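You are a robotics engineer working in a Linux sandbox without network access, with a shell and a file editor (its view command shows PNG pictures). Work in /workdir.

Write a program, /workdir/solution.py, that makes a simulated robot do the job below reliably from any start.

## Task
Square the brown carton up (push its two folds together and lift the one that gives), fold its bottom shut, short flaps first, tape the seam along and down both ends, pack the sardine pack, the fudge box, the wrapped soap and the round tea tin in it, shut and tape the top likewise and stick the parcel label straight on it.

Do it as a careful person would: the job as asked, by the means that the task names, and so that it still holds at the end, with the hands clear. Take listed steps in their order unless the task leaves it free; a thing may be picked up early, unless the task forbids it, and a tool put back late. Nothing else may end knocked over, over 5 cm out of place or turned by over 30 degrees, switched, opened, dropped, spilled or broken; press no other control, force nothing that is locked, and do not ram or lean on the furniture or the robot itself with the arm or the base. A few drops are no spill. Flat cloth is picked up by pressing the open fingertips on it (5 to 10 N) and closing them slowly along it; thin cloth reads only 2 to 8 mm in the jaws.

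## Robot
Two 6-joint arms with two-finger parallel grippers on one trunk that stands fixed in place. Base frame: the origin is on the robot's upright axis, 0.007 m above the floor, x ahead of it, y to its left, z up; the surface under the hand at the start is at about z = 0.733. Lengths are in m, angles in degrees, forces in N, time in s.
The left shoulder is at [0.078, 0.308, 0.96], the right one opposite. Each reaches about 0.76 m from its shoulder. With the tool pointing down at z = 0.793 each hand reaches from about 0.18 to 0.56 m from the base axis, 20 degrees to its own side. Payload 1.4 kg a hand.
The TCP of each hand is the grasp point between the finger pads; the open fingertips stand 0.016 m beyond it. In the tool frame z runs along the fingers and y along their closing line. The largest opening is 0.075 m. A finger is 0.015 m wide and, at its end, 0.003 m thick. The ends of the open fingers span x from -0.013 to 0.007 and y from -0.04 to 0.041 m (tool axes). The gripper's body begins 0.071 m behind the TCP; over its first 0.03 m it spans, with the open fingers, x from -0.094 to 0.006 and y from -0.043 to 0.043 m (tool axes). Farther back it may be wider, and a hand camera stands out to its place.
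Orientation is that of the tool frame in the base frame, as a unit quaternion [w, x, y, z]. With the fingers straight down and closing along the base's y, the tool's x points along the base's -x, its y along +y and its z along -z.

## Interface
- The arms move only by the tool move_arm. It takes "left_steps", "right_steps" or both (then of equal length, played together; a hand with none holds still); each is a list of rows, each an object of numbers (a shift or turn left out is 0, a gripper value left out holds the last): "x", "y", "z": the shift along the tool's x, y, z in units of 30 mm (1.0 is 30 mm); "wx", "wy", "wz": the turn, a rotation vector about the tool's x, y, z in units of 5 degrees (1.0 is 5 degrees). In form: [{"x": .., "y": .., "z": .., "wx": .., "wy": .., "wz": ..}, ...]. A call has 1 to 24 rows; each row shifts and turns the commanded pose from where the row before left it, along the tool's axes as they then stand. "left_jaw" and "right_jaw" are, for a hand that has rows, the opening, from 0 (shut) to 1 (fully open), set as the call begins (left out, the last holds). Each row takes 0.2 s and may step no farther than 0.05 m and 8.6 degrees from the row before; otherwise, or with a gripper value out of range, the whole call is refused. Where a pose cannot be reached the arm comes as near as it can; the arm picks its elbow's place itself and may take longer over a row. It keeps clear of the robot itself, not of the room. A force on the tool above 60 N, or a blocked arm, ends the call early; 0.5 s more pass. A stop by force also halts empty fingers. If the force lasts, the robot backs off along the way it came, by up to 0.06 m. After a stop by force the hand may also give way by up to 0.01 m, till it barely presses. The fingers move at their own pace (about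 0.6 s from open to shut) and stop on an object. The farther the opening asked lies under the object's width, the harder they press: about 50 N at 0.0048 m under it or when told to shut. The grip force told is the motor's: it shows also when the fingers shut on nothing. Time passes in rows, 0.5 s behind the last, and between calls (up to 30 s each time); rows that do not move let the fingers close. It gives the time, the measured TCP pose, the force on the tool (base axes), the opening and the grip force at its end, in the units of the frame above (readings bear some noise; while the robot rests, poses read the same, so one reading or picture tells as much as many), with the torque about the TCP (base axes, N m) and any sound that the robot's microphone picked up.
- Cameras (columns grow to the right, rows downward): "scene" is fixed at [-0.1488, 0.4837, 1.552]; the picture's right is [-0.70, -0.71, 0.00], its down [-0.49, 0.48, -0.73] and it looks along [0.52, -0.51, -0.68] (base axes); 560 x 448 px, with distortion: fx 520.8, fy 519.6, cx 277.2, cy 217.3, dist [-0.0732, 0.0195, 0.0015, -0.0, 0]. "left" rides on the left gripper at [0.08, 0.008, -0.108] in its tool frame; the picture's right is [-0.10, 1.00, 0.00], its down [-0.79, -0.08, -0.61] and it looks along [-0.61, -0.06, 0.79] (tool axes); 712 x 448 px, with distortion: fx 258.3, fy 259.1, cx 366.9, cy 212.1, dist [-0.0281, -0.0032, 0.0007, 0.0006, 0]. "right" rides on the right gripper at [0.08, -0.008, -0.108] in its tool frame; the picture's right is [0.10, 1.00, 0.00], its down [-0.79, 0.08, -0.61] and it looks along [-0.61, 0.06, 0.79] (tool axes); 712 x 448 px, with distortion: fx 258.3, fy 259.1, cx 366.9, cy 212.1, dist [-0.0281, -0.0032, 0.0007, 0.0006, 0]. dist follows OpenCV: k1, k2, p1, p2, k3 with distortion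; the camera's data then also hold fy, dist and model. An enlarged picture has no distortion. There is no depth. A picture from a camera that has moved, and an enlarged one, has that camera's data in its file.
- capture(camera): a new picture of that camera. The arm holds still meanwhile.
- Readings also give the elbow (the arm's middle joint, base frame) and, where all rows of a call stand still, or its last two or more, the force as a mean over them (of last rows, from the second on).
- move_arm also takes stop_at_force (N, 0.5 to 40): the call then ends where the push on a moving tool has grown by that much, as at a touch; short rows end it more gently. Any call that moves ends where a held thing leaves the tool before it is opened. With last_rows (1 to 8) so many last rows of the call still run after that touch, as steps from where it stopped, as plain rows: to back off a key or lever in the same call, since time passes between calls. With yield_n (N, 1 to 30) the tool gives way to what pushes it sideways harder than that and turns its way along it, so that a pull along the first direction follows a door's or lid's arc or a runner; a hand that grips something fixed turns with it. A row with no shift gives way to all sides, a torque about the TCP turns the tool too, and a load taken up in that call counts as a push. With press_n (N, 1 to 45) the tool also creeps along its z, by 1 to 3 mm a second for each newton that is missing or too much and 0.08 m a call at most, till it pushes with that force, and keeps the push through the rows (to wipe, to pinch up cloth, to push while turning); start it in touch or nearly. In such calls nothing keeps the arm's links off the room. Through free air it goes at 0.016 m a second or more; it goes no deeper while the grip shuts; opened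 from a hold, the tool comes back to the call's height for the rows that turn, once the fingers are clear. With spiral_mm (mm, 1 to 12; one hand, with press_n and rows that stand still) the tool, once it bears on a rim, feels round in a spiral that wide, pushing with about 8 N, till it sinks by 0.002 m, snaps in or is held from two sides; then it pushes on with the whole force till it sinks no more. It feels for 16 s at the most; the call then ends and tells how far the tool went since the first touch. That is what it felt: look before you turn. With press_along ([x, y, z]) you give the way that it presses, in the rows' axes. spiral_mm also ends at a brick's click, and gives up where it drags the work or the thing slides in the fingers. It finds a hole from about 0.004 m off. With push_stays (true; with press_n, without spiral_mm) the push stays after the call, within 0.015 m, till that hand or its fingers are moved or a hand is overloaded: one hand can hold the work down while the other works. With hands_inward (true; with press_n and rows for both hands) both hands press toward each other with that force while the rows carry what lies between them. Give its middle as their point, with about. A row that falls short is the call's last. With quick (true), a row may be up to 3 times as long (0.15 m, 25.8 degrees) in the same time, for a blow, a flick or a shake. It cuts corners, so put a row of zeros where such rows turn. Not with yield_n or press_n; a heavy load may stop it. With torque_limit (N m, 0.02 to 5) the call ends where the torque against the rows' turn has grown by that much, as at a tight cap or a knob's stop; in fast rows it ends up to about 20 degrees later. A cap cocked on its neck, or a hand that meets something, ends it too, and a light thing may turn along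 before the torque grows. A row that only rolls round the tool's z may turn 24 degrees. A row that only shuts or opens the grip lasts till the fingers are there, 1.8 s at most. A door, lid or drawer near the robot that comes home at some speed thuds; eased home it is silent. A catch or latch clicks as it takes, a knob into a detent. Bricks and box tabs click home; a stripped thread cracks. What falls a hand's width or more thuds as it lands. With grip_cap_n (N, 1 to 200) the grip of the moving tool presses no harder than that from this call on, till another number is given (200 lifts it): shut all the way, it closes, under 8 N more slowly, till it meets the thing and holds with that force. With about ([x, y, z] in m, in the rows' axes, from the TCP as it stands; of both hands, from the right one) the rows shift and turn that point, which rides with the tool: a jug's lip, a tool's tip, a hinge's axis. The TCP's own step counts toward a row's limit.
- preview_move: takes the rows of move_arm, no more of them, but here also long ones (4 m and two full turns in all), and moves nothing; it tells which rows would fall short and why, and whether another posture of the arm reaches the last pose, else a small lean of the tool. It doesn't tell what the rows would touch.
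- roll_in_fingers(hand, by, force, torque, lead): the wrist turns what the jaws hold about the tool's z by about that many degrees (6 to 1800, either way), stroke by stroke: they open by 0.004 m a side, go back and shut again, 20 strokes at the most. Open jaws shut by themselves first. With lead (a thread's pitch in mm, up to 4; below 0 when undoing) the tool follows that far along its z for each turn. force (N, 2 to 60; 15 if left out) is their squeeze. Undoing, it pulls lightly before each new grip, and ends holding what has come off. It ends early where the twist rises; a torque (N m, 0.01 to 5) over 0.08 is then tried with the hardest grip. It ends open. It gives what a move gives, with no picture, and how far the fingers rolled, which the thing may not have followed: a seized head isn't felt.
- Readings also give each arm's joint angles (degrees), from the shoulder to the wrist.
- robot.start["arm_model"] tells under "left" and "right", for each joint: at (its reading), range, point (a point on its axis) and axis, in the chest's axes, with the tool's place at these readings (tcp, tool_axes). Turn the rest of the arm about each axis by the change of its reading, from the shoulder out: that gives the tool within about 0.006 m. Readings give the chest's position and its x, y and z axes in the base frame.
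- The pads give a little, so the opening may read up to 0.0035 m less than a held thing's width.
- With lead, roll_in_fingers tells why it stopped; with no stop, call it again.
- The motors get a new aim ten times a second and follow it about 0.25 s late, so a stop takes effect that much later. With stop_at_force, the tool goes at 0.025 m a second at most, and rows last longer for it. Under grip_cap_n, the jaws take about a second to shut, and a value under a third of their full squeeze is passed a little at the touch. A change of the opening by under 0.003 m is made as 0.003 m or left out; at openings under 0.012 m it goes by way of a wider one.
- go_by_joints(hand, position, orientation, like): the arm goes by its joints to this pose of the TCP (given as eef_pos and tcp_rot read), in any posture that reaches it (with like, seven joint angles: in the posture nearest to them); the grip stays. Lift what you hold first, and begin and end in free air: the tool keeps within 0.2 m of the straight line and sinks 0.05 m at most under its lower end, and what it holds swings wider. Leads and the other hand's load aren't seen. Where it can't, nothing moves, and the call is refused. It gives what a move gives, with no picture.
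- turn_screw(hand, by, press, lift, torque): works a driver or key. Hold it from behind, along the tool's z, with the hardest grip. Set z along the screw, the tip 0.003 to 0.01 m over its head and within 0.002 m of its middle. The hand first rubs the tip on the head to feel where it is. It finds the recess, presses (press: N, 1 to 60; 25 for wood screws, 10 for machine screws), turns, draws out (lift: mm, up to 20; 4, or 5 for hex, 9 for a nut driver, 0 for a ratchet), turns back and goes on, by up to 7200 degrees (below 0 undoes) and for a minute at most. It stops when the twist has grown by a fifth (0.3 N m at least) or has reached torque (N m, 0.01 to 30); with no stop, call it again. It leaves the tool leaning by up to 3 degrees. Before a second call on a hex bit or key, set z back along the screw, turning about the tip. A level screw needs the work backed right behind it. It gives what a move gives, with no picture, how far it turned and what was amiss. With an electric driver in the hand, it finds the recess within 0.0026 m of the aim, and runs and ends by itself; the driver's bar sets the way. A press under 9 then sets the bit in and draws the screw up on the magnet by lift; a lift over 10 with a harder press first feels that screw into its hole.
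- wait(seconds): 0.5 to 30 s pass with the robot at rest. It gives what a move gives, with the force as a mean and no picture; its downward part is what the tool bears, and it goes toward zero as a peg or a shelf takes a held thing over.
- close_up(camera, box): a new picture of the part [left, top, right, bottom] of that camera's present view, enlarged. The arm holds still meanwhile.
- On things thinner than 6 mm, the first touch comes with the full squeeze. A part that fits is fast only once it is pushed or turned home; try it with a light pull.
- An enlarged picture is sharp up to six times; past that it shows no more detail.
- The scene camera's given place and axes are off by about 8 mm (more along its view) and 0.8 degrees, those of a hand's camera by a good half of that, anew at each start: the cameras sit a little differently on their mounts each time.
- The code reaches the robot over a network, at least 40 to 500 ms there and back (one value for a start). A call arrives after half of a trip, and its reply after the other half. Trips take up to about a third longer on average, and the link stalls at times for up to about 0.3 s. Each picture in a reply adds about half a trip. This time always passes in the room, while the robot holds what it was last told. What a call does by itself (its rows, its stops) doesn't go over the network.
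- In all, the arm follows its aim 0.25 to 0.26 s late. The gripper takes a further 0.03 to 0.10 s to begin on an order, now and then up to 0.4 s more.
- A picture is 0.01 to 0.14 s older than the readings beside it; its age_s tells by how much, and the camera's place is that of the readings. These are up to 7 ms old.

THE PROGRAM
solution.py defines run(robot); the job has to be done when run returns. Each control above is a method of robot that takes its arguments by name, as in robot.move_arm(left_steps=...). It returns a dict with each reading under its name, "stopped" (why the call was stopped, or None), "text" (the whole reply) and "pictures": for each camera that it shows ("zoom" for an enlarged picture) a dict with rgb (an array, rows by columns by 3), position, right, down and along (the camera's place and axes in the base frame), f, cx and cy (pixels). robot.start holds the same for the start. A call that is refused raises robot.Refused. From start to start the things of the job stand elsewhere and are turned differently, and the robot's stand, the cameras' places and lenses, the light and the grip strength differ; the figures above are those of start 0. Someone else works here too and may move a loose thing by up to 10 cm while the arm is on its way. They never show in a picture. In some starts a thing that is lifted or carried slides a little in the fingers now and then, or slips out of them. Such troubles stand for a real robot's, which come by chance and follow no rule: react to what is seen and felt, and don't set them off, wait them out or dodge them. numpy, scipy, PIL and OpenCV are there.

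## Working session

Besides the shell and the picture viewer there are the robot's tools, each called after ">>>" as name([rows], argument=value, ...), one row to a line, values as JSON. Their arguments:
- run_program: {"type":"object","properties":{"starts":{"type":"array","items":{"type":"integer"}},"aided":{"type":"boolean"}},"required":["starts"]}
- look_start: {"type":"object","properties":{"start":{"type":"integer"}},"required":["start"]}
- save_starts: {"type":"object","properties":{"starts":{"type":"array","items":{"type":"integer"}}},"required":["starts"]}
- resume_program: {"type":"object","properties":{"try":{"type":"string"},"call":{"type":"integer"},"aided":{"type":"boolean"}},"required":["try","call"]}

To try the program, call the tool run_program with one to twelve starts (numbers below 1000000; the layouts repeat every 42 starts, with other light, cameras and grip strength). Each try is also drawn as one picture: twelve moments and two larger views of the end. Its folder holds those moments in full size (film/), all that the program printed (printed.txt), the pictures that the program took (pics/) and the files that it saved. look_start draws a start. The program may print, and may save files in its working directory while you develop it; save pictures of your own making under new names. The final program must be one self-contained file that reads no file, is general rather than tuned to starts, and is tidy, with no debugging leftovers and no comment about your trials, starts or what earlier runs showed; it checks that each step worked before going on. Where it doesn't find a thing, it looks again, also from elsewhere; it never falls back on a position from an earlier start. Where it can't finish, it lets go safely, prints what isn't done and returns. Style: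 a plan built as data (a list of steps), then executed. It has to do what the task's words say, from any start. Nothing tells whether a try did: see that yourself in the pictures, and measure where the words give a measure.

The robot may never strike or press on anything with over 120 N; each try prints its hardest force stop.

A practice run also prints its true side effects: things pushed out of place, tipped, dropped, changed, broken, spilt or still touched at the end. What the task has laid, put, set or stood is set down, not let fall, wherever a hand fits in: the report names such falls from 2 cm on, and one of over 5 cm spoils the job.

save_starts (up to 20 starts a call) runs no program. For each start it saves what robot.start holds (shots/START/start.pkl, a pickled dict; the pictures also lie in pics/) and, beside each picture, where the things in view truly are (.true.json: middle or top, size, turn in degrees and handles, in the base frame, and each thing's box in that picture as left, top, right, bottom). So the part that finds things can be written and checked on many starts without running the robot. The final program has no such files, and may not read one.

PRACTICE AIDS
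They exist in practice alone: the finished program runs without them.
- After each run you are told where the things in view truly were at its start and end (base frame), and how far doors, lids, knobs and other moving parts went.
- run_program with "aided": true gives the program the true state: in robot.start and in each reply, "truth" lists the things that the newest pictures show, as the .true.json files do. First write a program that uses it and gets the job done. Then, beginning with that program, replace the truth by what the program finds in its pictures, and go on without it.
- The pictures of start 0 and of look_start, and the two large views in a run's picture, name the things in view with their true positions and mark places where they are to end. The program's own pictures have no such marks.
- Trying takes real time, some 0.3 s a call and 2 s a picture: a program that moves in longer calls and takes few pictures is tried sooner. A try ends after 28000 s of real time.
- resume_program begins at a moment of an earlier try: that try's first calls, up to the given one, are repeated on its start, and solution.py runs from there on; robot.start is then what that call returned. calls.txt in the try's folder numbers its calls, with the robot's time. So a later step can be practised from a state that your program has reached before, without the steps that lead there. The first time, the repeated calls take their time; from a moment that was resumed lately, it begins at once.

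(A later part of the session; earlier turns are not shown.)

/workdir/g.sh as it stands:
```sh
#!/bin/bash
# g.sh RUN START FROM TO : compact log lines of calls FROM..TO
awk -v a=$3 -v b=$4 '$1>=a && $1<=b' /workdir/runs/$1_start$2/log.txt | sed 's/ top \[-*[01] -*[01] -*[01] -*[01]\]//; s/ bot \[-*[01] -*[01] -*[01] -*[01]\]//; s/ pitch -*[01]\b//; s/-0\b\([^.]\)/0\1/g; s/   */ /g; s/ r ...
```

>>> run_program(starts=[3,10,11,13,15,17,18,1,0,2], aided=true)

```text
start 3: the program ran to its end; ended at 1826 s after 1378 calls; force stops 0; side effects: none; picture: runs/096_start3/film.png
truly, at the start (base frame, m): brown carton middle [0.308, -0.283, 0.743], turned -82.0 degrees; sardine pack middle [0.36, 0.131, 0.754], turned 136.0 degrees; brown carton inside top [0.264, -0.289, 0.83], turned -82.0 degrees; fudge box middle [0.373, -0.08, 0.759], turned -121.0 degrees; wrapped soap middle [0.287, -0.016, 0.755], turned 72.0 degrees; round tea tin middle [0.508, 0.089, 0.76], turned -80.0 degrees; parcel label middle [0.537, -0.078, 0.816], turned -112.0 degrees; brown carton left bottom flap middle [0.214, -0.26, 0.75], turned to 0.0 degrees (shut 90.0, open 0.0); brown carton front bottom flap middle [0.215, -0.295, 0.743], turned to 0.0 degrees (shut 90.0, open 0.0); brown carton left wall middle [0.303, -0.248, 0.75], turned to 2.0 degrees (shut 90.0, open 0.0); brown carton back bottom flap middle [0.238, -0.464, 0.753], turned to 0.0 degrees (shut 90.0, open 0.0); brown carton left top flap middle [0.392, -0.236, 0.75], turned to 0.0 degrees (shut 90.0, open 0.0); brown carton back wall middle [0.331, -0.451, 0.753], turned to 178.0 degrees (shut 90.0, open 0.0); brown carton front top flap middle [0.401, -0.27, 0.743], turned to 0.0 degrees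 (shut 90.0, open 0.0); brown carton right bottom flap middle [0.247, -0.498, 0.746], turned to -0.0 degrees (shut 90.0, open 0.0); brown carton right wall middle [0.336, -0.486, 0.746], turned to 2.0 degrees (shut 90.0, open 0.0)
truly, at the end (base frame, m): brown carton middle [0.457, -0.164, 0.793], turned -52.0 degrees; parcel label middle [0.389, -0.218, 0.846], turned -142.0 degrees; brown carton back top flap middle [0.354, -0.244, 0.844], turned to 90.2 degrees (shut 90.0, open 0.0); brown carton back wall middle [0.32, -0.27, 0.793], turned to 90.2 degrees (shut 90.0, open 0.0); brown carton right top flap middle [0.437, -0.28, 0.84], turned to 89.9 degrees (shut 90.0, open 0.0); brown carton left top flap middle [0.341, -0.155, 0.84], turned to 89.9 degrees (shut 90.0, open 0.0); brown carton front top flap middle [0.423, -0.19, 0.844], turned to 90.2 degrees (shut 90.0, open 0.0); brown carton left wall middle [0.314, -0.121, 0.793], turned to 89.8 degrees (shut 90.0, open 0.0); brown carton right wall middle [0.463, -0.314, 0.793], turned to 89.8 degrees (shut 90.0, open 0.0); brown carton back bottom flap middle [0.354, -0.244, 0.743], turned to 90.0 degrees (shut 90.0, open 0.0); label feeder middle [0.561, -0.087, 0.779], turned -112.0 degrees
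truly, parts that move: brown carton left bottom flap turns from 90 (shut) to 0 (open) degrees: 0 at the start, -1.2 to 144.2 on the way, 89.7 at the end; brown carton front bottom flap turns from 90 (shut) to 0 (open) degrees: 0 at the start, -1.1 to 90.3 on the way, 90 at the end; brown carton left wall turns from 90 (shut) to 0 (open) degrees: 2 at the start, 2 to 134.1 on the way, 89.8 at the end; brown carton back bottom flap turns from 90 (shut) to 0 (open) degrees: 0 at the start, -15.3 to 90.3 on the way, 90 at the end; brown carton left top flap turns from 90 (shut) to 0 (open) degrees: 0 at the start, -0.2 to 121.6 on the way, 89.9 at the end; brown carton back wall turns from 90 (shut) to 0 (open) degrees: 178 at the start, 45.9 to 178 on the way, 90.2 at the end; brown carton front top flap turns from 90 (shut) to 0 (open) degrees: 0 at the start, -0.2 to 90.3 on the way, 90.2 at the end; brown carton right bottom flap turns from 90 (shut) to 0 (open) degrees: -0 at the start, -3.3 to 132.2 on the way, 89.7 at the end

start 10: the program ran to its end; ended at 2051 s after 1532 calls; force stops 0; side effects: none; picture: runs/096_start10/film.png
truly, at the start (base frame, m): brown carton middle [0.467, -0.163, 0.742], turned -55.0 degrees; sardine pack middle [0.395, 0.126, 0.755], turned 79.0 degrees; brown carton inside top [0.43, -0.188, 0.829], turned -55.0 degrees; fudge box middle [0.271, 0.103, 0.758], turned 62.0 degrees; wrapped soap middle [0.321, 0.257, 0.755], turned 180.0 degrees; round tea tin middle [0.405, 0.012, 0.761], turned 96.0 degrees; parcel label middle [0.517, 0.122, 0.816], turned -54.0 degrees; brown carton left bottom flap middle [0.373, -0.186, 0.749], turned to 0.0 degrees (shut 90.0, open 0.0); brown carton front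 bottom flap middle [0.39, -0.217, 0.742], turned to 0.0 degrees (shut 90.0, open 0.0); brown carton left wall middle [0.447, -0.134, 0.749], turned to 2.0 degrees (shut 90.0, open 0.0); brown carton left top flap middle [0.52, -0.082, 0.749], turned to 0.0 degrees (shut 90.0, open 0.0); brown carton front top flap middle [0.544, -0.109, 0.742], turned to 0.0 degrees (shut 90.0, open 0.0); brown carton back bottom flap middle [0.488, -0.356, 0.752], turned to 0.0 degrees (shut 90.0, open 0.0); brown carton back wall middle [0.565, -0.302, 0.752], turned to 178.0 degrees (shut 90.0, open 0.0); brown carton right bottom flap middle [0.511, -0.382, 0.745], turned to -0.0 degrees (shut 90.0, open 0.0); brown carton back top flap middle [0.641, -0.248, 0.752], turned to 0.0 degrees (shut 90.0, open 0.0)
truly, at the end (base frame, m): brown carton middle [0.486, -0.142, 0.793], turned -51.0 degrees; parcel label middle [0.422, -0.197, 0.845], turned -140.0 degrees; brown carton back top flap middle [0.385, -0.225, 0.843], turned to 90.2 degrees (shut 90.0, open 0.0); brown carton back wall middle [0.352, -0.253, 0.793], turned to 90.5 degrees (shut 90.0, open 0.0); brown carton right top flap middle [0.468, -0.258, 0.84], turned to 89.9 degrees (shut 90.0, open 0.0); brown carton left top flap middle [0.369, -0.136, 0.84], turned to 89.9 degrees (shut 90.0, open 0.0); label feeder middle [0.538, 0.138, 0.778], turned -54.0 degrees; brown carton left wall middle [0.342, -0.103, 0.793], turned to 89.5 degrees (shut 90.0, open 0.0); brown carton right wall middle [0.496, -0.292, 0.793], turned to 89.5 degrees (shut 90.0, open 0.0); brown carton back bottom flap middle [0.385, -0.225, 0.742], turned to 90.0 degrees (shut 90.0, open 0.0); brown carton front top flap middle [0.452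, -0.169, 0.843], turned to 90.2 degrees (shut 90.0, open 0.0); blue tape gun middle [0.555, -0.577, 0.769], turned 1.0 degrees
truly, parts that move: brown carton left bottom flap turns from 90 (shut) to 0 (open) degrees: 0 at the start, 0 to 138.1 on the way, 89.7 at the end; brown carton front bottom flap turns from 90 (shut) to 0 (open) degrees: 0 at the start, 0 to 90.3 on the way, 90 at the end; brown carton left wall turns from 90 (shut) to 0 (open) degrees: 2 at the start, 2 to 135 on the way, 89.5 at the end; brown carton left top flap turns from 90 (shut) to 0 (open) degrees: 0 at the start, -0.6 to 120.8 on the way, 89.9 at the end; brown carton front top flap turns from 90 (shut) to 0 (open) degrees: 0 at the start, -1.7 to 90.3 on the way, 90.2 at the end; brown carton back bottom flap turns from 90 (shut) to 0 (open) degrees: 0 at the start, -16.3 to 90.3 on the way, 90 at the end; brown carton back wall turns from 90 (shut) to 0 (open) degrees: 178 at the start, 45 to 178 on the way, 90.5 at the end; brown carton right bottom flap turns from 90 (shut) to 0 (open) degrees: -0 at the start, -1.7 to 130 on the way, 89.7 at the end
Could not lay the flat carton handy: stopped in row 6 (left hand): the held thing left the tool; the commanded pose is now the measured one.
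Could not pack the tea tin: stopped in row 6 (right hand): the held thing left the tool; the commanded pose is now the measured one.

start 11: the program ran to its end; ended at 1856 s after 1427 calls; force stops 0; side effects: none; picture: runs/096_start11/film.png
truly, at the start (base frame, m): sardine pack middle [0.382, 0.255, 0.746], turned -39.0 degrees; brown carton inside top [0.455, -0.103, 0.82], turned -84.0 degrees; fudge box middle [0.406, 0.13, 0.75], turned -41.0 degrees; wrapped soap middle [0.509, 0.232, 0.745], turned 94.0 degrees; round tea tin middle [0.312, 0.078, 0.751], turned 33.0 degrees; parcel label middle [0.598, 0.173, 0.807], turned -84.0 degrees; brown carton left bottom flap middle [0.406, -0.072, 0.741], turned to 0.0 degrees (shut 90.0, open 0.0); brown carton front bottom flap middle [0.406, -0.108, 0.734], turned to 0.0 degrees (shut 90.0, open 0.0); brown carton left wall middle [0.496, -0.063, 0.741], turned to 2.0 degrees (shut 90.0, open 0.0); brown carton back bottom flap middle [0.423, -0.277, 0.744], turned to 0.0 degrees (shut 90.0, open 0.0); brown carton right bottom flap middle [0.43, -0.311, 0.737], turned to -0.0 degrees (shut 90.0, open 0.0); brown carton back wall middle [0.516, -0.267, 0.744], turned to 178.0 degrees (shut 90.0, open 0.0); brown carton left top flap middle [0.585, -0.054, 0.741], turned to 0.0 degrees (shut 90.0, open 0.0); brown carton front top flap middle [0.592, -0.089, 0.734], turned to 0.0 degrees (shut 90.0, open 0.0); brown carton right wall middle [0.519, -0.303, 0.737], turned to 2.0 degrees (shut 90.0, open 0.0); label feeder middle [0.624, 0.175, 0.769], turned -84.0 degrees
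truly, at the end (base frame, m): brown carton middle [0.514, -0.131, 0.784], turned -52.0 degrees; parcel label middle [0.443, -0.182, 0.837], turned -142.0 degrees; brown carton back top flap middle [0.412, -0.211, 0.835], turned to 90.2 degrees (shut 90.0, open 0.0); brown carton back wall middle [0.378, -0.238, 0.784], turned to 90.2 degrees (shut 90.0, open 0.0); brown carton right top flap middle [0.494, -0.246, 0.831], turned to 89.9 degrees (shut 90.0, open 0.0); brown carton left top flap middle [0.398, -0.122, 0.831], turned to 89.9 degrees (shut 90.0, open 0.0); brown carton left wall middle [0.371, -0.088, 0.784], turned to 89.8 degrees (shut 90.0, open 0.0); brown carton right wall middle [0.521, -0.28, 0.784], turned to 89.8 degrees (shut 90.0, open 0.0); brown carton back bottom flap middle [0.412, -0.211, 0.734], turned to 90.0 degrees (shut 90.0, open 0.0); brown carton front top flap middle [0.48, -0.157, 0.835], turned to 90.2 degrees (shut 90.0, open 0.0); label feeder middle [0.624, 0.175, 0.769], turned -84.0 degrees; blue tape gun middle [0.556, -0.558, 0.761], turned 28.0 degrees
truly, parts that move: brown carton left bottom flap turns from 90 (shut) to 0 (open) degrees: 0 at the start, -3 to 135 on the way, 89.7 at the end; brown carton front bottom flap turns from 90 (shut) to 0 (open) degrees: 0 at the start, -3.4 to 90.3 on the way, 90 at the end; brown carton left wall turns from 90 (shut) to 0 (open) degrees: 2 at the start, 2 to 135 on the way, 89.8 at the end; brown carton back bottom flap turns from 90 (shut) to 0 (open) degrees: 0 at the start, -19.4 to 90.3 on the way, 90 at the end; brown carton right bottom flap turns from 90 (shut) to 0 (open) degrees: -0 at the start, -1.3 to 130.9 on the way, 89.7 at the end; brown carton back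 wall turns from 90 (shut) to 0 (open) degrees: 178 at the start, 45 to 178 on the way, 90.2 at the end; brown carton left top flap turns from 90 (shut) to 0 (open) degrees: 0 at the start, -0.9 to 125.8 on the way, 89.9 at the end; brown carton front top flap turns from 90 (shut) to 0 (open) degrees: 0 at the start, -2.5 to 90.3 on the way, 90.2 at the end

start 13: the program ran to its end; ended at 2025 s after 1438 calls; force stops 0; side effects: none; picture: runs/096_start13/film.png
truly, at the start (base frame, m): brown carton middle [0.499, -0.191, 0.741], turned -110.0 degrees; sardine pack middle [0.428, 0.185, 0.752], turned 80.0 degrees; brown carton inside top [0.457, -0.176, 0.828], turned -110.0 degrees; fudge box middle [0.329, 0.064, 0.757], turned -62.0 degrees; wrapped soap middle [0.54, 0.133, 0.754], turned -97.0 degrees; round tea tin middle [0.453, 0.032, 0.757], turned -163.0 degrees; parcel label middle [0.617, 0.043, 0.814], turned -90.0 degrees; brown carton back bottom flap middle [0.354, -0.319, 0.751], turned to 0.0 degrees (shut 90.0, open 0.0); brown carton front bottom flap middle [0.411, -0.159, 0.741], turned to 0.0 degrees (shut 90.0, open 0.0); brown carton left bottom flap middle [0.427, -0.128, 0.748], turned to 0.0 degrees (shut 90.0, open 0.0); brown carton back wall middle [0.442, -0.351, 0.751], turned to 178.0 degrees (shut 90.0, open 0.0); brown carton left wall middle [0.511, -0.158, 0.748], turned to 2.0 degrees (shut 90.0, open 0.0); brown carton back top flap middle [0.53, -0.383, 0.751], turned to 0.0 degrees (shut 90.0, open 0.0); brown carton front top flap middle [0.588, -0.223, 0.741], turned to 0.0 degrees (shut 90.0, open 0.0); brown carton left top flap middle [0.596, -0.189, 0.748], turned to 0.0 degrees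 (shut 90.0, open 0.0); label feeder middle [0.643, 0.043, 0.777], turned -90.0 degrees
truly, at the end (base frame, m): brown carton middle [0.478, -0.142, 0.791], turned -51.0 degrees; parcel label middle [0.411, -0.199, 0.844], turned -142.0 degrees; brown carton back top flap middle [0.376, -0.224, 0.842], turned to 90.2 degrees (shut 90.0, open 0.0); brown carton back wall middle [0.343, -0.251, 0.791], turned to 90.1 degrees (shut 90.0, open 0.0); brown carton right top flap middle [0.46, -0.258, 0.838], turned to 89.9 degrees (shut 90.0, open 0.0); brown carton left top flap middle [0.361, -0.135, 0.838], turned to 89.9 degrees (shut 90.0, open 0.0); brown carton left wall middle [0.334, -0.101, 0.791], turned to 89.9 degrees (shut 90.0, open 0.0); brown carton right wall middle [0.486, -0.292, 0.791], turned to 89.9 degrees (shut 90.0, open 0.0); brown carton front top flap middle [0.444, -0.169, 0.842], turned to 90.2 degrees (shut 90.0, open 0.0); blue tape gun middle [0.434, -0.586, 0.768], turned -19.0 degrees; label feeder middle [0.643, 0.043, 0.777], turned -90.0 degrees
truly, parts that move: brown carton back bottom flap turns from 90 (shut) to 0 (open) degrees: 0 at the start, -16.8 to 90.3 on the way, 90 at the end; brown carton front bottom flap turns from 90 (shut) to 0 (open) degrees: 0 at the start, -2.2 to 90.3 on the way, 90 at the end; brown carton left bottom flap turns from 90 (shut) to 0 (open) degrees: 0 at the start, -2 to 133 on the way, 89.7 at the end; brown carton back wall turns from 90 (shut) to 0 (open) degrees: 178 at the start, 45 to 178 on the way, 90.1 at the end; brown carton left wall turns from 90 (shut) to 0 (open) degrees: 2 at the start, 2 to 135 on the way, 89.9 at the end; brown carton back top flap turns from 90 (shut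) to 0 (open) degrees: 0 at the start, -0.3 to 90.3 on the way, 90.2 at the end; brown carton front top flap turns from 90 (shut) to 0 (open) degrees: 0 at the start, -3.8 to 90.3 on the way, 90.2 at the end; brown carton left top flap turns from 90 (shut) to 0 (open) degrees: 0 at the start, -0.2 to 117.6 on the way, 89.9 at the end

start 15: the program ran to its end; ended at 1709 s after 1429 calls; force stops 0; side effects: none; picture: runs/096_start15/film.png
truly, at the start (base frame, m): brown carton middle [0.541, -0.143, 0.742], turned -87.0 degrees; sardine pack middle [0.305, 0.254, 0.753], turned 162.0 degrees; brown carton inside top [0.496, -0.146, 0.828], turned -87.0 degrees; fudge box middle [0.329, 0.008, 0.758], turned 166.0 degrees; wrapped soap middle [0.419, 0.175, 0.753], turned -177.0 degrees; round tea tin middle [0.524, 0.046, 0.761], turned -48.0 degrees; parcel label middle [0.548, 0.189, 0.815], turned -80.0 degrees; brown carton left bottom flap middle [0.449, -0.114, 0.749], turned to 0.0 degrees (shut 90.0, open 0.0); brown carton front bottom flap middle [0.447, -0.149, 0.742], turned to 0.0 degrees (shut 90.0, open 0.0); brown carton back bottom flap middle [0.457, -0.318, 0.751], turned to 0.0 degrees (shut 90.0, open 0.0); brown carton left wall middle [0.539, -0.108, 0.749], turned to 2.0 degrees (shut 90.0, open 0.0); brown carton right bottom flap middle [0.463, -0.353, 0.745], turned to -0.0 degrees (shut 90.0, open 0.0); brown carton back wall middle [0.551, -0.313, 0.751], turned to 178.0 degrees (shut 90.0, open 0.0); brown carton left top flap middle [0.628, -0.103, 0.749], turned to 0.0 degrees (shut 90.0, open 0.0); brown carton right wall middle [0.553, -0.348, 0.745], turned to 2.0 degrees (shut 90.0, open 0.0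); brown carton front top flap middle [0.634, -0.138, 0.742], turned to 0.0 degrees (shut 90.0, open 0.0)
truly, at the end (base frame, m): brown carton middle [0.511, -0.139, 0.792], turned -55.0 degrees; parcel label middle [0.443, -0.192, 0.845], turned -144.0 degrees; brown carton back top flap middle [0.408, -0.219, 0.843], turned to 90.2 degrees (shut 90.0, open 0.0); brown carton back wall middle [0.372, -0.244, 0.792], turned to 92.3 degrees (shut 90.0, open 0.0); brown carton right top flap middle [0.485, -0.257, 0.839], turned to 89.9 degrees (shut 90.0, open 0.0); brown carton left top flap middle [0.398, -0.126, 0.839], turned to 89.9 degrees (shut 90.0, open 0.0); brown carton left wall middle [0.372, -0.092, 0.792], turned to 87.7 degrees (shut 90.0, open 0.0); brown carton right wall middle [0.511, -0.292, 0.792], turned to 87.7 degrees (shut 90.0, open 0.0); brown carton front top flap middle [0.475, -0.164, 0.843], turned to 90.2 degrees (shut 90.0, open 0.0); label feeder middle [0.574, 0.194, 0.777], turned -80.0 degrees; blue tape gun middle [0.572, -0.614, 0.769], turned 1.0 degrees
truly, parts that move: brown carton left bottom flap turns from 90 (shut) to 0 (open) degrees: 0 at the start, -1.6 to 138.5 on the way, 89.7 at the end; brown carton front bottom flap turns from 90 (shut) to 0 (open) degrees: 0 at the start, -3 to 90.3 on the way, 90 at the end; brown carton back bottom flap turns from 90 (shut) to 0 (open) degrees: 0 at the start, -15.4 to 90.3 on the way, 90 at the end; brown carton left wall turns from 90 (shut) to 0 (open) degrees: 2 at the start, 2 to 135 on the way, 87.7 at the end; brown carton right bottom flap turns from 90 (shut) to 0 (open) degrees: -0 at the start, -0 to 127.9 on the way, 89.7 at the end; brown carton back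 wall turns from 90 (shut) to 0 (open) degrees: 178 at the start, 45 to 178 on the way, 92.3 at the end; brown carton left top flap turns from 90 (shut) to 0 (open) degrees: 0 at the start, -0.3 to 116.8 on the way, 89.9 at the end; brown carton right wall turns from 90 (shut) to 0 (open) degrees: 2 at the start, 2 to 135 on the way, 87.7 at the end

start 17: the program ran to its end; ended at 2014 s after 1350 calls; force stops 0; side effects: none; picture: runs/096_start17/film.png
truly, at the start (base frame, m): brown carton middle [0.374, -0.282, 0.748], turned -93.0 degrees; sardine pack middle [0.284, 0.11, 0.761], turned 50.0 degrees; brown carton inside top [0.329, -0.279, 0.835], turned -93.0 degrees; fudge box middle [0.351, 0.004, 0.765], turned 3.0 degrees; wrapped soap middle [0.3, 0.233, 0.76], turned -102.0 degrees; round tea tin middle [0.386, 0.088, 0.767], turned 100.0 degrees; parcel label middle [0.51, 0.041, 0.822], turned -92.0 degrees; brown carton left bottom flap middle [0.286, -0.242, 0.755], turned to 0.0 degrees (shut 90.0, open 0.0); brown carton left wall middle [0.376, -0.246, 0.755], turned to 2.0 degrees (shut 90.0, open 0.0); brown carton front bottom flap middle [0.28, -0.276, 0.748], turned to 0.0 degrees (shut 90.0, open 0.0); brown carton left top flap middle [0.466, -0.251, 0.755], turned to 0.0 degrees (shut 90.0, open 0.0); brown carton front top flap middle [0.468, -0.287, 0.748], turned to 0.0 degrees (shut 90.0, open 0.0); brown carton back bottom flap middle [0.271, -0.446, 0.758], turned to 0.0 degrees (shut 90.0, open 0.0); brown carton back wall middle [0.365, -0.451, 0.758], turned to 178.0 degrees (shut 90.0, open 0.0); brown carton right bottom flap middle [0.273, -0.481, 0.751], turned to -0.0 degrees (shut 90.0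, open 0.0); brown carton back top flap middle [0.458, -0.456, 0.758], turned to 0.0 degrees (shut 90.0, open 0.0)
truly, at the end (base frame, m): brown carton middle [0.479, -0.147, 0.799], turned -51.0 degrees; parcel label middle [0.413, -0.199, 0.851], turned -142.0 degrees; brown carton back top flap middle [0.377, -0.228, 0.849], turned to 90.2 degrees (shut 90.0, open 0.0); brown carton back wall middle [0.343, -0.255, 0.799], turned to 90.1 degrees (shut 90.0, open 0.0); brown carton right top flap middle [0.46, -0.262, 0.846], turned to 89.9 degrees (shut 90.0, open 0.0); brown carton left top flap middle [0.362, -0.139, 0.846], turned to 89.9 degrees (shut 90.0, open 0.0); brown carton left wall middle [0.335, -0.106, 0.799], turned to 89.9 degrees (shut 90.0, open 0.0); label feeder middle [0.536, 0.04, 0.784], turned -92.0 degrees; brown carton right wall middle [0.487, -0.296, 0.799], turned to 89.9 degrees (shut 90.0, open 0.0); brown carton front top flap middle [0.445, -0.174, 0.849], turned to 90.2 degrees (shut 90.0, open 0.0); blue tape gun middle [0.44, -0.653, 0.775], turned 21.0 degrees
truly, parts that move: brown carton left bottom flap turns from 90 (shut) to 0 (open) degrees: 0 at the start, -0.6 to 133.4 on the way, 89.7 at the end; brown carton left wall turns from 90 (shut) to 0 (open) degrees: 2 at the start, 2 to 135 on the way, 89.9 at the end; brown carton front bottom flap turns from 90 (shut) to 0 (open) degrees: 0 at the start, -3.1 to 90.3 on the way, 90 at the end; brown carton left top flap turns from 90 (shut) to 0 (open) degrees: 0 at the start, -2.5 to 116.4 on the way, 89.9 at the end; brown carton front top flap turns from 90 (shut) to 0 (open) degrees: 0 at the start, -1.9 to 90.3 on the way, 90.2 at the end; brown carton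 back bottom flap turns from 90 (shut) to 0 (open) degrees: 0 at the start, -19.5 to 90.3 on the way, 90 at the end; brown carton back wall turns from 90 (shut) to 0 (open) degrees: 178 at the start, 45 to 178 on the way, 90.1 at the end; brown carton right bottom flap turns from 90 (shut) to 0 (open) degrees: -0 at the start, -1 to 129.3 on the way, 89.7 at the end

start 18: the program ran to its end; ended at 1976 s after 1139 calls; force stops 0; side effects: none; picture: runs/096_start18/film.png
truly, at the start (base frame, m): brown carton middle [0.338, -0.18, 0.751], turned -62.0 degrees; sardine pack middle [0.231, 0.266, 0.763], turned -86.0 degrees; brown carton inside top [0.298, -0.201, 0.838], turned -62.0 degrees; fudge box middle [0.352, 0.163, 0.766], turned -98.0 degrees; wrapped soap middle [0.227, -0.002, 0.764], turned 105.0 degrees; round tea tin middle [0.312, 0.02, 0.768], turned 176.0 degrees; parcel label middle [0.485, 0.069, 0.824], turned -88.0 degrees; brown carton left wall middle [0.322, -0.149, 0.758], turned to 2.0 degrees (shut 90.0, open 0.0); brown carton left bottom flap middle [0.242, -0.191, 0.758], turned to 0.0 degrees (shut 90.0, open 0.0); brown carton front bottom flap middle [0.255, -0.224, 0.751], turned to 0.0 degrees (shut 90.0, open 0.0); brown carton left top flap middle [0.401, -0.107, 0.758], turned to 0.0 degrees (shut 90.0, open 0.0); brown carton front top flap middle [0.421, -0.137, 0.751], turned to 0.0 degrees (shut 90.0, open 0.0); brown carton back wall middle [0.417, -0.331, 0.761], turned to 178.0 degrees (shut 90.0, open 0.0); brown carton back bottom flap middle [0.333, -0.374, 0.761], turned to 0.0 degrees (shut 90.0, open 0.0); brown carton back top flap middle [0.5, -0.287, 0.761], turned to 0.0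 degrees (shut 90.0, open 0.0); brown carton right bottom flap middle [0.353, -0.404, 0.754], turned to -0.0 degrees (shut 90.0, open 0.0)
truly, at the end (base frame, m): brown carton middle [0.316, -0.282, 0.886], turned -43.0 degrees; sardine pack middle [0.231, 0.266, 0.763], turned -86.0 degrees; fudge box middle [0.352, 0.163, 0.766], turned -98.0 degrees; wrapped soap middle [0.246, 0.126, 0.764], turned -180.0 degrees; round tea tin middle [0.448, 0.201, 0.768], turned 180.0 degrees; parcel label middle [0.485, 0.069, 0.824], turned -88.0 degrees; brown carton front bottom flap middle [0.33, -0.266, 0.974], turned to 28.5 degrees (shut 90.0, open 0.0); brown carton left bottom flap middle [0.317, -0.164, 0.934], turned to 87.6 degrees (shut 90.0, open 0.0); brown carton right bottom flap middle [0.432, -0.272, 0.934], turned to 87.4 degrees (shut 90.0, open 0.0); brown carton back bottom flap middle [0.411, -0.179, 0.963], turned to 52.5 degrees (shut 90.0, open 0.0); brown carton left wall middle [0.286, -0.135, 0.886], turned to 90.1 degrees (shut 90.0, open 0.0); brown carton front top flap middle [0.316, -0.281, 0.792], turned to 0.1 degrees (shut 90.0, open 0.0); brown carton right wall middle [0.464, -0.301, 0.886], turned to 90.1 degrees (shut 90.0, open 0.0); brown carton back wall middle [0.434, -0.154, 0.886], turned to 89.9 degrees (shut 90.0, open 0.0); brown carton left top flap middle [0.286, -0.135, 0.796], turned to 0.9 degrees (shut 90.0, open 0.0); brown carton right top flap middle [0.464, -0.301, 0.796], turned to 0.1 degrees (shut 90.0, open 0.0)
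truly, parts that move: brown carton left wall turns from 90 (shut) to 0 (open) degrees: 2 at the start, 2 to 135 on the way, 90.1 at the end; brown carton left bottom flap turns from 90 (shut) to 0 (open) degrees: 0 at the start, 0 to 137.9 on the way, 87.6 at the end; brown carton front bottom flap turns from 90 (shut) to 0 (open) degrees: 0 at the start, -1.7 to 56.1 on the way, 28.5 at the end; brown carton left top flap turns from 90 (shut) to 0 (open) degrees: 0 at the start, 0 to 2.1 on the way, 0.9 at the end; brown carton front top flap turns from 90 (shut) to 0 (open) degrees: 0 at the start, -0.7 to 1.2 on the way, 0.1 at the end; brown carton back wall turns from 90 (shut) to 0 (open) degrees: 178 at the start, 45 to 178 on the way, 89.9 at the end; brown carton back bottom flap turns from 90 (shut) to 0 (open) degrees: 0 at the start, -17.2 to 90.3 on the way, 52.5 at the end; brown carton back top flap turns from 90 (shut) to 0 (open) degrees: 0 at the start, -0.8 to 1 on the way, -0.4 at the end
Could not fold the long bottom flaps: a long flap did not bend.
Could not fold the long bottom flaps: the carton is not as it should be.
Could not tape the bottom: the long flaps did not go down.
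Could not tape the bottom: the long flaps did not go down.
Could not tape the bottom: the long flaps did not go down.
Could not tape the bottom: the long flaps did not go down.

start 1: the program ran to its end; ended at 2246 s after 1293 calls; force stops 0; side effects: none; picture: runs/096_start1/film.png
truly, at the start (base frame, m): brown carton middle [0.404, -0.28, 0.744], turned -116.0 degrees; sardine pack middle [0.44, 0.077, 0.756], turned -23.0 degrees; brown carton inside top [0.364, -0.26, 0.83], turned -116.0 degrees; fudge box middle [0.346, 0.187, 0.761], turned 84.0 degrees; wrapped soap middle [0.427, -0.027, 0.756], turned -56.0 degrees; round tea tin middle [0.299, -0.038, 0.761], turned 50.0 degrees; parcel label middle [0.562, 0.005, 0.817], turned -112.0 degrees; brown carton left bottom flap middle [0.339, -0.208, 0.751], turned to 0.0 degrees (shut 90.0, open 0.0); brown carton front bottom flap middle [0.32, -0.238, 0.744], turned to 0.0 degrees (shut 90.0, open 0.0); brown carton left wall middle [0.42, -0.248, 0.751], turned to 2.0 degrees (shut 90.0, open 0.0); brown carton left top flap middle [0.5, -0.288, 0.751], turned to 0.0 degrees (shut 90.0, open 0.0); brown carton back bottom flap middle [0.245, -0.391, 0.754], turned to 0.0 degrees (shut 90.0, open 0.0); brown carton front top flap middle [0.488, -0.321, 0.744], turned to 0.0 degrees (shut 90.0, open 0.0); brown carton back wall middle [0.329, -0.432, 0.754], turned to 178.0 degrees (shut 90.0, open 0.0); brown carton back top flap middle [0.413, -0.474, 0.754], turned to 0.0 degrees (shut 90.0, open 0.0); label feeder middle [0.586, -0.005, 0.779], turned -112.0 degrees
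truly, at the end (base frame, m): brown carton middle [0.47, -0.145, 0.794], turned -54.0 degrees; parcel label middle [0.405, -0.2, 0.847], turned -145.0 degrees; brown carton back top flap middle [0.364, -0.221, 0.845], turned to 90.2 degrees (shut 90.0, open 0.0); brown carton back wall middle [0.329, -0.247, 0.794], turned to 90.2 degrees (shut 90.0, open 0.0); brown carton right top flap middle [0.445, -0.26, 0.841], turned to 90.0 degrees (shut 90.0, open 0.0); brown carton left wall middle [0.329, -0.097, 0.794], turned to 89.8 degrees (shut 90.0, open 0.0); brown carton left top flap middle [0.354, -0.132, 0.841], turned to 90.0 degrees (shut 90.0, open 0.0); brown carton right wall middle [0.471, -0.295, 0.794], turned to 89.8 degrees (shut 90.0, open 0.0); brown carton front top flap middle [0.435, -0.17, 0.845], turned to 90.2 degrees (shut 90.0, open 0.0); blue tape gun middle [0.288, -0.652, 0.771], turned 13.0 degrees; label feeder middle [0.586, -0.005, 0.779], turned -112.0 degrees
truly, parts that move: brown carton left bottom flap turns from 90 (shut) to 0 (open) degrees: 0 at the start, -4 to 132.4 on the way, 89.7 at the end; brown carton front bottom flap turns from 90 (shut) to 0 (open) degrees: 0 at the start, -0.8 to 90.3 on the way, 90 at the end; brown carton left wall turns from 90 (shut) to 0 (open) degrees: 2 at the start, 2 to 134.6 on the way, 89.8 at the end; brown carton left top flap turns from 90 (shut) to 0 (open) degrees: 0 at the start, 0 to 120.2 on the way, 90 at the end; brown carton back bottom flap turns from 90 (shut) to 0 (open) degrees: 0 at the start, -8.6 to 90.3 on the way, 90 at the end; brown carton front top flap turns from 90 (shut) to 0 (open) degrees: 0 at the start, -5.3 to 90.3 on the way, 90.2 at the end; brown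 carton back wall turns from 90 (shut) to 0 (open) degrees: 178 at the start, 45.4 to 178 on the way, 90.2 at the end; brown carton back top flap turns from 90 (shut) to 0 (open) degrees: 0 at the start, -0.6 to 90.3 on the way, 90.2 at the end

start 0: the program ran to its end; ended at 2079 s after 1455 calls; force stops 0; side effects: none; picture: runs/096_start0/film.png
truly, at the start (base frame, m): brown carton middle [0.383, -0.198, 0.735], turned -92.0 degrees; sardine pack middle [0.251, 0.129, 0.747], turned -98.0 degrees; brown carton inside top [0.338, -0.196, 0.822], turned -92.0 degrees; fudge box middle [0.261, -0.013, 0.752], turned 67.0 degrees; wrapped soap middle [0.414, 0.101, 0.747], turned -79.0 degrees; round tea tin middle [0.392, 0.005, 0.752], turned -177.0 degrees; parcel label middle [0.513, 0.055, 0.809], turned -103.0 degrees; brown carton back wall middle [0.378, -0.368, 0.745], turned to 178.0 degrees (shut 90.0, open 0.0); brown carton left wall middle [0.384, -0.163, 0.742], turned to 2.0 degrees (shut 90.0, open 0.0); brown carton back top flap middle [0.471, -0.37, 0.745], turned to 0.0 degrees (shut 90.0, open 0.0); brown carton back bottom flap middle [0.284, -0.365, 0.745], turned to 0.0 degrees (shut 90.0, open 0.0); brown carton front top flap middle [0.477, -0.201, 0.735], turned to 0.0 degrees (shut 90.0, open 0.0); brown carton front bottom flap middle [0.289, -0.195, 0.735], turned to 0.0 degrees (shut 90.0, open 0.0); brown carton left top flap middle [0.474, -0.165, 0.742], turned to 0.0 degrees (shut 90.0, open 0.0); brown carton left bottom flap middle [0.294, -0.16, 0.742], turned to 0.0 degrees (shut 90.0, open 0.0); carton leaflet middle [0.652, -0.248, 0.866], turned -84.0 degrees
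truly, at the end (base frame, m): brown carton middle [0.455, -0.159, 0.786], turned -54.0 degrees; parcel label middle [0.388, -0.211, 0.838], turned -143.0 degrees; brown carton back top flap middle [0.349, -0.235, 0.836], turned to 90.2 degrees (shut 90.0, open 0.0); brown carton back wall middle [0.313, -0.26, 0.786], turned to 90.0 degrees (shut 90.0, open 0.0); brown carton right top flap middle [0.43, -0.273, 0.833], turned to 89.9 degrees (shut 90.0, open 0.0); brown carton right wall middle [0.455, -0.309, 0.786], turned to 90.0 degrees (shut 90.0, open 0.0); brown carton front top flap middle [0.42, -0.184, 0.836], turned to 90.2 degrees (shut 90.0, open 0.0); brown carton left top flap middle [0.338, -0.146, 0.833], turned to 89.9 degrees (shut 90.0, open 0.0); label feeder middle [0.538, 0.049, 0.771], turned -103.0 degrees; brown carton left wall middle [0.313, -0.11, 0.786], turned to 90.0 degrees (shut 90.0, open 0.0); blue tape gun middle [0.467, -0.656, 0.762], turned 18.0 degrees; carton leaflet middle [0.652, -0.248, 0.866], turned -84.0 degrees
truly, parts that move: brown carton back wall turns from 90 (shut) to 0 (open) degrees: 178 at the start, 45 to 178 on the way, 90 at the end; brown carton left wall turns from 90 (shut) to 0 (open) degrees: 2 at the start, 2 to 135 on the way, 90 at the end; brown carton back top flap turns from 90 (shut) to 0 (open) degrees: 0 at the start, -0.1 to 90.3 on the way, 90.2 at the end; brown carton back bottom flap turns from 90 (shut) to 0 (open) degrees: 0 at the start, -17.2 to 90.3 on the way, 90 at the end; brown carton front top flap turns from 90 (shut) to 0 (open) degrees: 0 at the start, -2.6 to 90.3 on the way, 90.2 at the end; brown carton front bottom flap turns from 90 (shut) to 0 (open) degrees: 0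 at the start, -3.9 to 90.3 on the way, 90 at the end; brown carton left top flap turns from 90 (shut) to 0 (open) degrees: 0 at the start, 0 to 115.3 on the way, 89.9 at the end; brown carton left bottom flap turns from 90 (shut) to 0 (open) degrees: 0 at the start, -0.5 to 134.7 on the way, 89.7 at the end

start 2: the program ran to its end; ended at 2273 s after 1559 calls; force stops 0; side effects: none; picture: runs/096_start2/film.png
truly, at the start (base frame, m): brown carton middle [0.299, -0.274, 0.742], turned -106.0 degrees; sardine pack middle [0.385, 0.076, 0.753], turned 143.0 degrees; brown carton inside top [0.256, -0.262, 0.829], turned -106.0 degrees; fudge box middle [0.291, -0.024, 0.759], turned -29.0 degrees; wrapped soap middle [0.435, -0.055, 0.754], turned -154.0 degrees; round tea tin middle [0.533, 0.146, 0.761], turned 78.0 degrees; parcel label middle [0.547, -0.093, 0.816], turned -105.0 degrees; brown carton front top flap middle [0.389, -0.3, 0.742], turned to 0.0 degrees (shut 90.0, open 0.0); brown carton left wall middle [0.309, -0.24, 0.749], turned to 2.0 degrees (shut 90.0, open 0.0); brown carton left top flap middle [0.395, -0.265, 0.749], turned to 0.0 degrees (shut 90.0, open 0.0); brown carton back wall middle [0.252, -0.437, 0.752], turned to 178.0 degrees (shut 90.0, open 0.0); brown carton back top flap middle [0.342, -0.463, 0.752], turned to 0.0 degrees (shut 90.0, open 0.0); brown carton front bottom flap middle [0.209, -0.248, 0.742], turned to 0.0 degrees (shut 90.0, open 0.0); brown carton left bottom flap middle [0.222, -0.215, 0.749], turned to 0.0 degrees (shut 90.0, open 0.0); brown carton back bottom flap middle [0.161, -0.411, 0.752], turned to 0.0 degrees (shut 90.0, open 0.0); blue tape gun middle [0.307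, -0.659, 0.77], turned -17.0 degrees
truly, at the end (base frame, m): brown carton middle [0.45, -0.159, 0.793], turned -52.0 degrees; parcel label middle [0.383, -0.215, 0.845], turned -143.0 degrees; brown carton back top flap middle [0.347, -0.239, 0.843], turned to 90.2 degrees (shut 90.0, open 0.0); brown carton back wall middle [0.313, -0.265, 0.793], turned to 90.1 degrees (shut 90.0, open 0.0); brown carton right top flap middle [0.429, -0.274, 0.84], turned to 89.9 degrees (shut 90.0, open 0.0); brown carton right wall middle [0.456, -0.308, 0.793], turned to 89.9 degrees (shut 90.0, open 0.0); brown carton front top flap middle [0.416, -0.185, 0.843], turned to 90.2 degrees (shut 90.0, open 0.0); brown carton left top flap middle [0.334, -0.149, 0.84], turned to 89.9 degrees (shut 90.0, open 0.0); brown carton left wall middle [0.307, -0.115, 0.793], turned to 89.9 degrees (shut 90.0, open 0.0); blue tape gun middle [0.298, -0.657, 0.77], turned -4.0 degrees; label feeder middle [0.573, -0.099, 0.778], turned -105.0 degrees; carton leaflet middle [0.734, -0.423, 0.873], turned -105.0 degrees
truly, parts that move: brown carton front top flap turns from 90 (shut) to 0 (open) degrees: 0 at the start, -0.1 to 90.3 on the way, 90.2 at the end; brown carton left wall turns from 90 (shut) to 0 (open) degrees: 2 at the start, 2 to 135 on the way, 89.9 at the end; brown carton left top flap turns from 90 (shut) to 0 (open) degrees: 0 at the start, -0.8 to 140.2 on the way, 89.9 at the end; brown carton back wall turns from 90 (shut) to 0 (open) degrees: 178 at the start, 45 to 178 on the way, 90.1 at the end; brown carton back top flap turns from 90 (shut) to 0 (open) degrees: 0 at the start, -9.6 to 90.3 on the way, 90.2 at the end; brown carton front bottom flap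 turns from 90 (shut) to 0 (open) degrees: 0 at the start, -2.3 to 90.3 on the way, 90 at the end; brown carton left bottom flap turns from 90 (shut) to 0 (open) degrees: 0 at the start, -8.1 to 140.7 on the way, 89.7 at the end; brown carton back bottom flap turns from 90 (shut) to 0 (open) degrees: 0 at the start, -16.8 to 90.3 on the way, 90 at the end
Could not open the carton and stand it up: the carton did not open.
Could not open the carton and stand it up: the carton did not open.
Could not open the carton and stand it up: the carton did not open.
```

```bash
cd /workdir; grep -n "STEP\|FAILED" runs/096_start18/log.txt | cut -c1-150 | head -20; n=$(grep "STEP 6" runs/096_start18/log.txt | head -1 | cut -d' ' -f1); W=210 ./g.sh 096 18 $n $((n+260)) | head -90
```

```text
11:47 STEP 1 calibrate | sim 98 wall 160 cpu 28
52:141 STEP 2 lay_handy | sim 282 wall 303 cpu 38
84:237 STEP 3 open_up | sim 457 wall 496 cpu 47
99:282 STEP 4 square | sim 565 wall 637 cpu 61
109:329 STEP 5 crease_short | sim 648 wall 717 cpu 65
127:368 STEP 6 fold_short | sim 705 wall 768 cpu 69
139:418 FAILED fold_long a long flap did not bend (fold_long:234 shut_long:215)
143:439 STEP 6 fold_short | sim 812 wall 913 cpu 87
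164:504 FAILED fold_long the carton is not as it should be (fold_long:234 shut_long:226 watch:148)
168:525 STEP 6 fold_short | sim 943 wall 1082 cpu 115
170:531 STEP 7 fold_long | sim 943 wall 1091 cpu 118
179:563 STEP 8 set_for_taping | sim 1018 wall 1142 cpu 126
202:629 FAILED tape the long flaps did not go down (tape:157)
230:714 STEP 8 set_for_taping | sim 1271 wall 1446 cpu 156
254:781 FAILED tape the long flaps did not go down (tape:157)
282:868 STEP 8 set_for_taping | sim 1518 wall 1814 cpu 184
305:934 FAILED tape the long flaps did not go down (tape:157)
333:1021 STEP 8 set_for_taping | sim 1774 wall 2152 cpu 220
356:1086 FAILED tape the long flaps did not go down (tape:157)
368 see 0.78/0.78 545 [405 -168 135] yaw 121 c 88 bot [81 -6 76 -1] ERR [1 -1 -2] -0.6
368 STEP 6 fold_short | sim 705 wall 768 cpu 69
374 see 0.77/0.77 545 [405 -167 134] yaw 121 c 88 bot [81 -6 76 -1] ERR [1 0 -2] -0.6
374 long (back bottom) ((left 2.54 margin 25 lack [0 0 0 0.1 0.6 0] q [-32 10 12 1 -28 4]) (right 3.71 margin 8 lack [0 0.8 0 0.8] q [4 17 -2 80 46 74]))
379 see 0.77/0.77 427 [406 -168 135] yaw 121 c 89 bot [81 -6 76 -1] ERR [2 -1 -1] -1
392 (bent 3 [0 0 -3] [1 -1 -5]) TRUE [404 -164 136] yaw 122 c 88 bot [88 71 89 -1]
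395 see 0.85/0.85 248 [406 -167 135] yaw 122 c 88 top [2 1 0 0] bot [87 70 88 -1] ERR [2 -3 -1] -0.5 [0 1 1 0 0 -1 -1 -2 1]
405 push 1 6.5 (([8 5 9] [0 0 -5]))
407 push 2 4.37 (([1 2 1] [0 1 -4]))
408 (91) TRUE [399 -173 136] yaw 124 c 88 bot [90 90 90 -2]
412 see 0.84/0.84 279 [401 -176 136] yaw 123 c 88 bot [91 90 89 88] ERR [2 -4 0] -0.5 [0 0 0 1 1 1 0 -1 90]
412 long (front bottom) ()
418 see 0.80/0.80 430 [401 -174 136] yaw 124 c 88 bot [84 52 89 -2] ERR [2 -3 0] -0.3 [0 0 -1 0 1 -2 -1 0 0]
418 FAILED fold_long a long flap did not bend (fold_long:234 shut_long:215)
421 at failure TRUE [399 -171 136] yaw 124 c 88 bot [86 53 89 -2]
433 see 0.81/0.81 459 [402 -173 135] yaw 123 c 88 bot [87 52 90 -1] ERR [3 -1 -1] -0.6
439 see 0.81/0.81 460 [402 -172 135] yaw 123 c 88 bot [87 52 90 0] ERR [3 -1 -1] -0.6
439 STEP 6 fold_short | sim 812 wall 913 cpu 87
445 see 0.82/0.82 462 [402 -172 135] yaw 123 c 88 bot [87 53 90 0] ERR [3 -1 -1] -0.6
445 long (back bottom) ()
448 see 0.82/0.82 462 [402 -172 135] yaw 123 c 88 bot [87 52 90 0] ERR [3 -1 -1] -0.6
454 push 1 6.5 (([26 14 21] [0 1 -3]))
456 push 2 2 (([5 2 4] [0 0 -1]))
457 (91) TRUE [319 -214 136] yaw 116 c 88 bot [86 53 89 -1]
461 see 0.80/0.80 362 [320 -215 133] yaw 116 c 88 bot [85 51 87 0] ERR [1 -1 -3] -0.3 [0 1 0 0 0 -1 -2 -2 1]
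461 long (front bottom) ((l 1.2))
466 see 0.70/0.70 362 [321 -216 134] yaw 116 c 88 bot [85 90 88 -2] ERR [2 -2 -2] -0.3 [0 -1 -1 0 0 -1 37 -1 -1]
473 (bent 3 [-6 6 -31] [0 1 -11]) TRUE [330 -235 166] yaw 114 roll -171 pitch -10 c 90 bot [88 56 88 56]
479 see 0.51/0.51 367 [334 -219 134] yaw 116 roll -175 pitch -4 c 86 top [1 0 -3 -4] bot [87 41 108 76] ERR [2 16 -33] 0.8 [-4 0 0 -3 -4 -1 -16 20 21]
487 released 19 3.2
488 released 25 3.7
489 released 32 0.1
492 push 1 6.5 (([-6 5 9] [3 3 -3]))
493 push 2 4.6 (([2 -2 7] [3 2 -2]))
494 (91) TRUE [369 -128 136] yaw 120 c 89 bot [88 59 88 32]
498 see 0.20/0.20 250 [385 -78 134] yaw 34 roll -176 pitch -2 c 88 top [1 0 -3 -4] bot [87 35 109 88] ERR [17 49 -2] -86.2 [-1 0 0 -3 -3 -1 -23 21 56]
501 see 0.18/0.18 289 [424 -56 134] yaw 165 roll -175 pitch -2 c 81 top [1 0 -3 -4] bot [88 31 108 85] ERR [55 72 -3] 45.5 [-8 0 0 -4 -3 0 -28 20 53]
504 see 0.17/0.17 338 [444 -82 133] yaw 117 roll -176 pitch -2 c 88 top [1 0 -3 -4] bot [90 37 107 90] ERR [75 45 -3] -2.5 [-2 0 0 -3 -4 3 -21 19 58]
504 FAILED fold_long the carton is not as it should be (fold_long:234 shut_long:226 watch:148)
507 at failure TRUE [369 -128 136] yaw 120 c 89 bot [88 59 88 32]
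519 see 0.71/0.71 485 [359 -131 135] yaw 123 roll -179 c 90 top [2 0 1 1] bot [87 53 88 78] ERR [1 -2 -1] -0.3 [0 1 0 1 1 0 0 0 50]
525 see 0.72/0.72 499 [359 -130 134] yaw 123 c 89 top [2 0 0 0] bot [87 52 88 73] ERR [1 -2 -2] -0.2 [0 1 0 0 0 0 -1 0 45]
525 STEP 6 fold_short | sim 943 wall 1082 cpu 115
531 see 0.72/0.72 499 [359 -130 134] yaw 123 c 89 top [2 0 0 -1] bot [86 52 88 73] ERR [1 -2 -3] -0.2 [0 1 0 0 0 -1 -1 0 45]
531 STEP 7 fold_long | sim 943 wall 1091 cpu 118
537 see 0.72/0.72 499 [359 -130 134] yaw 123 c 89 top [2 0 0 -1] bot [86 51 88 72] ERR [1 -2 -3] -0.2 [0 1 0 0 0 -1 -1 0 44]
537 shift 3.82 15.4 0 ((l 0) (r 0.4)) [409 -199] 128 0.0954
545 see 0.81/0.81 272 [358 -130 134] yaw 123 c 89 bot [86 52 88 27] ERR [1 -2 -2] 0
550 ([359 -130 134] (([-2 2 -3] [5 -8 1]) ([3 -1 0] [-5 9 0]))) TRUE [357 -129 136] yaw 123 c 89 bot [87 53 88 28]
552 ([359 -130 146] (([-2 2 -2] [5 -8 0]) ([2 -1 -3] [-4 9 0]))) TRUE [358 -130 149] yaw 123 roll 179 c 89 bot [87 52 88 28]
554 ([409 -199 146] (([0 1 -1] [6 -7 1]) ([2 -3 -5] [-6 7 0]))) TRUE [407 -197 149] yaw 129 roll 178 pitch -2 c 89 bot [87 52 88 28]
556 ([409 -199 134] (([-1 1 -2] [7 -9 0]) ([3 -1 1] [-6 8 0]))) TRUE [406 -199 136] yaw 129 c 89 bot [87 52 88 28]
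563 see 0.80/0.80 547 [407 -201 135] yaw 129 c 90 top [1 2 1 0] bot [86 52 87 29] ERR [1 -3 -1] -0.4 [0 1 2 1 0 -1 -1 -1 0]
563 STEP 8 set_for_taping | sim 1018 wall 1142 cpu 126
566 pick tape gun ((r 0.1))
571 seen tape gun 0.59/0.59 138 [591 -606 28] -2 ERR [2 -4 0] -0.4 []
577 gripped tape gun 22 22 54.6
578 lifted 22 55.2
581 held tape gun 0.566 124 [-1 1 -1] [0 -1 1] (ERR [3 -4 5] roller [3 -6 8])
581 put tape gun ((r 0)) [459 -534 778]
585 down 16 [1 0 1] [0 0 -1]
586 down 0 [-1 0 -1] [0 0 -4]
589 pick tape gun ((r 0.1))
595 seen tape gun 0.71/0.71 111 [624 -444 31] 38 ERR [0 -5 3] -0.7 []
599 gripped tape gun 22 22 54.4
600 lifted 22 54.6
603 held tape gun 0.521 93 [1 0 0] [0 -3 0] (ERR [2 -3 4] roller [3 -3 -3])
606 see 0.77/0.77 341 [408 -202 135] yaw 129 c 90 top [1 2 1 0] bot [87 52 88 30] ERR [1 -3 -1] -0.3 [0 0 2 1 1 -1 -1 0 1]
606 tape ((r 0) (l 0.6) (left 2.81 margin 4 lack [0 0 0.5 0.5 0.5 0.2 0.3 0.2 0 0 0] q [-34 49 -49 77 -37 -112]))
613 held tape gun 0.578 127 [2 0 2] [0 3 0] (ERR [1 -5 -2] roller [1 -6 -2])
616 see 0.84/0.84 219 [407 -202 136] yaw 128 c 90 top [1 2 1 0] bot [87 52 88 29] ERR [1 -4 0] -0.7 [1 0 2 1 1 0 -1 0 1]
616 tape ((r 0) (l 0.6) (left 2.74 margin 5 lack [0 0 0.5 0.5 0.5 0.2 0.4 0.3 0 0 0] q [-34 49 -51 78 -38 -112]))
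623 held tape gun 0.556 123 [0 -1 2] [0 -1 0] (ERR [3 -6 0] roller [5 -7 1])
625 strain left:(129 24) 8
626 strain left:(123 22) 1
```

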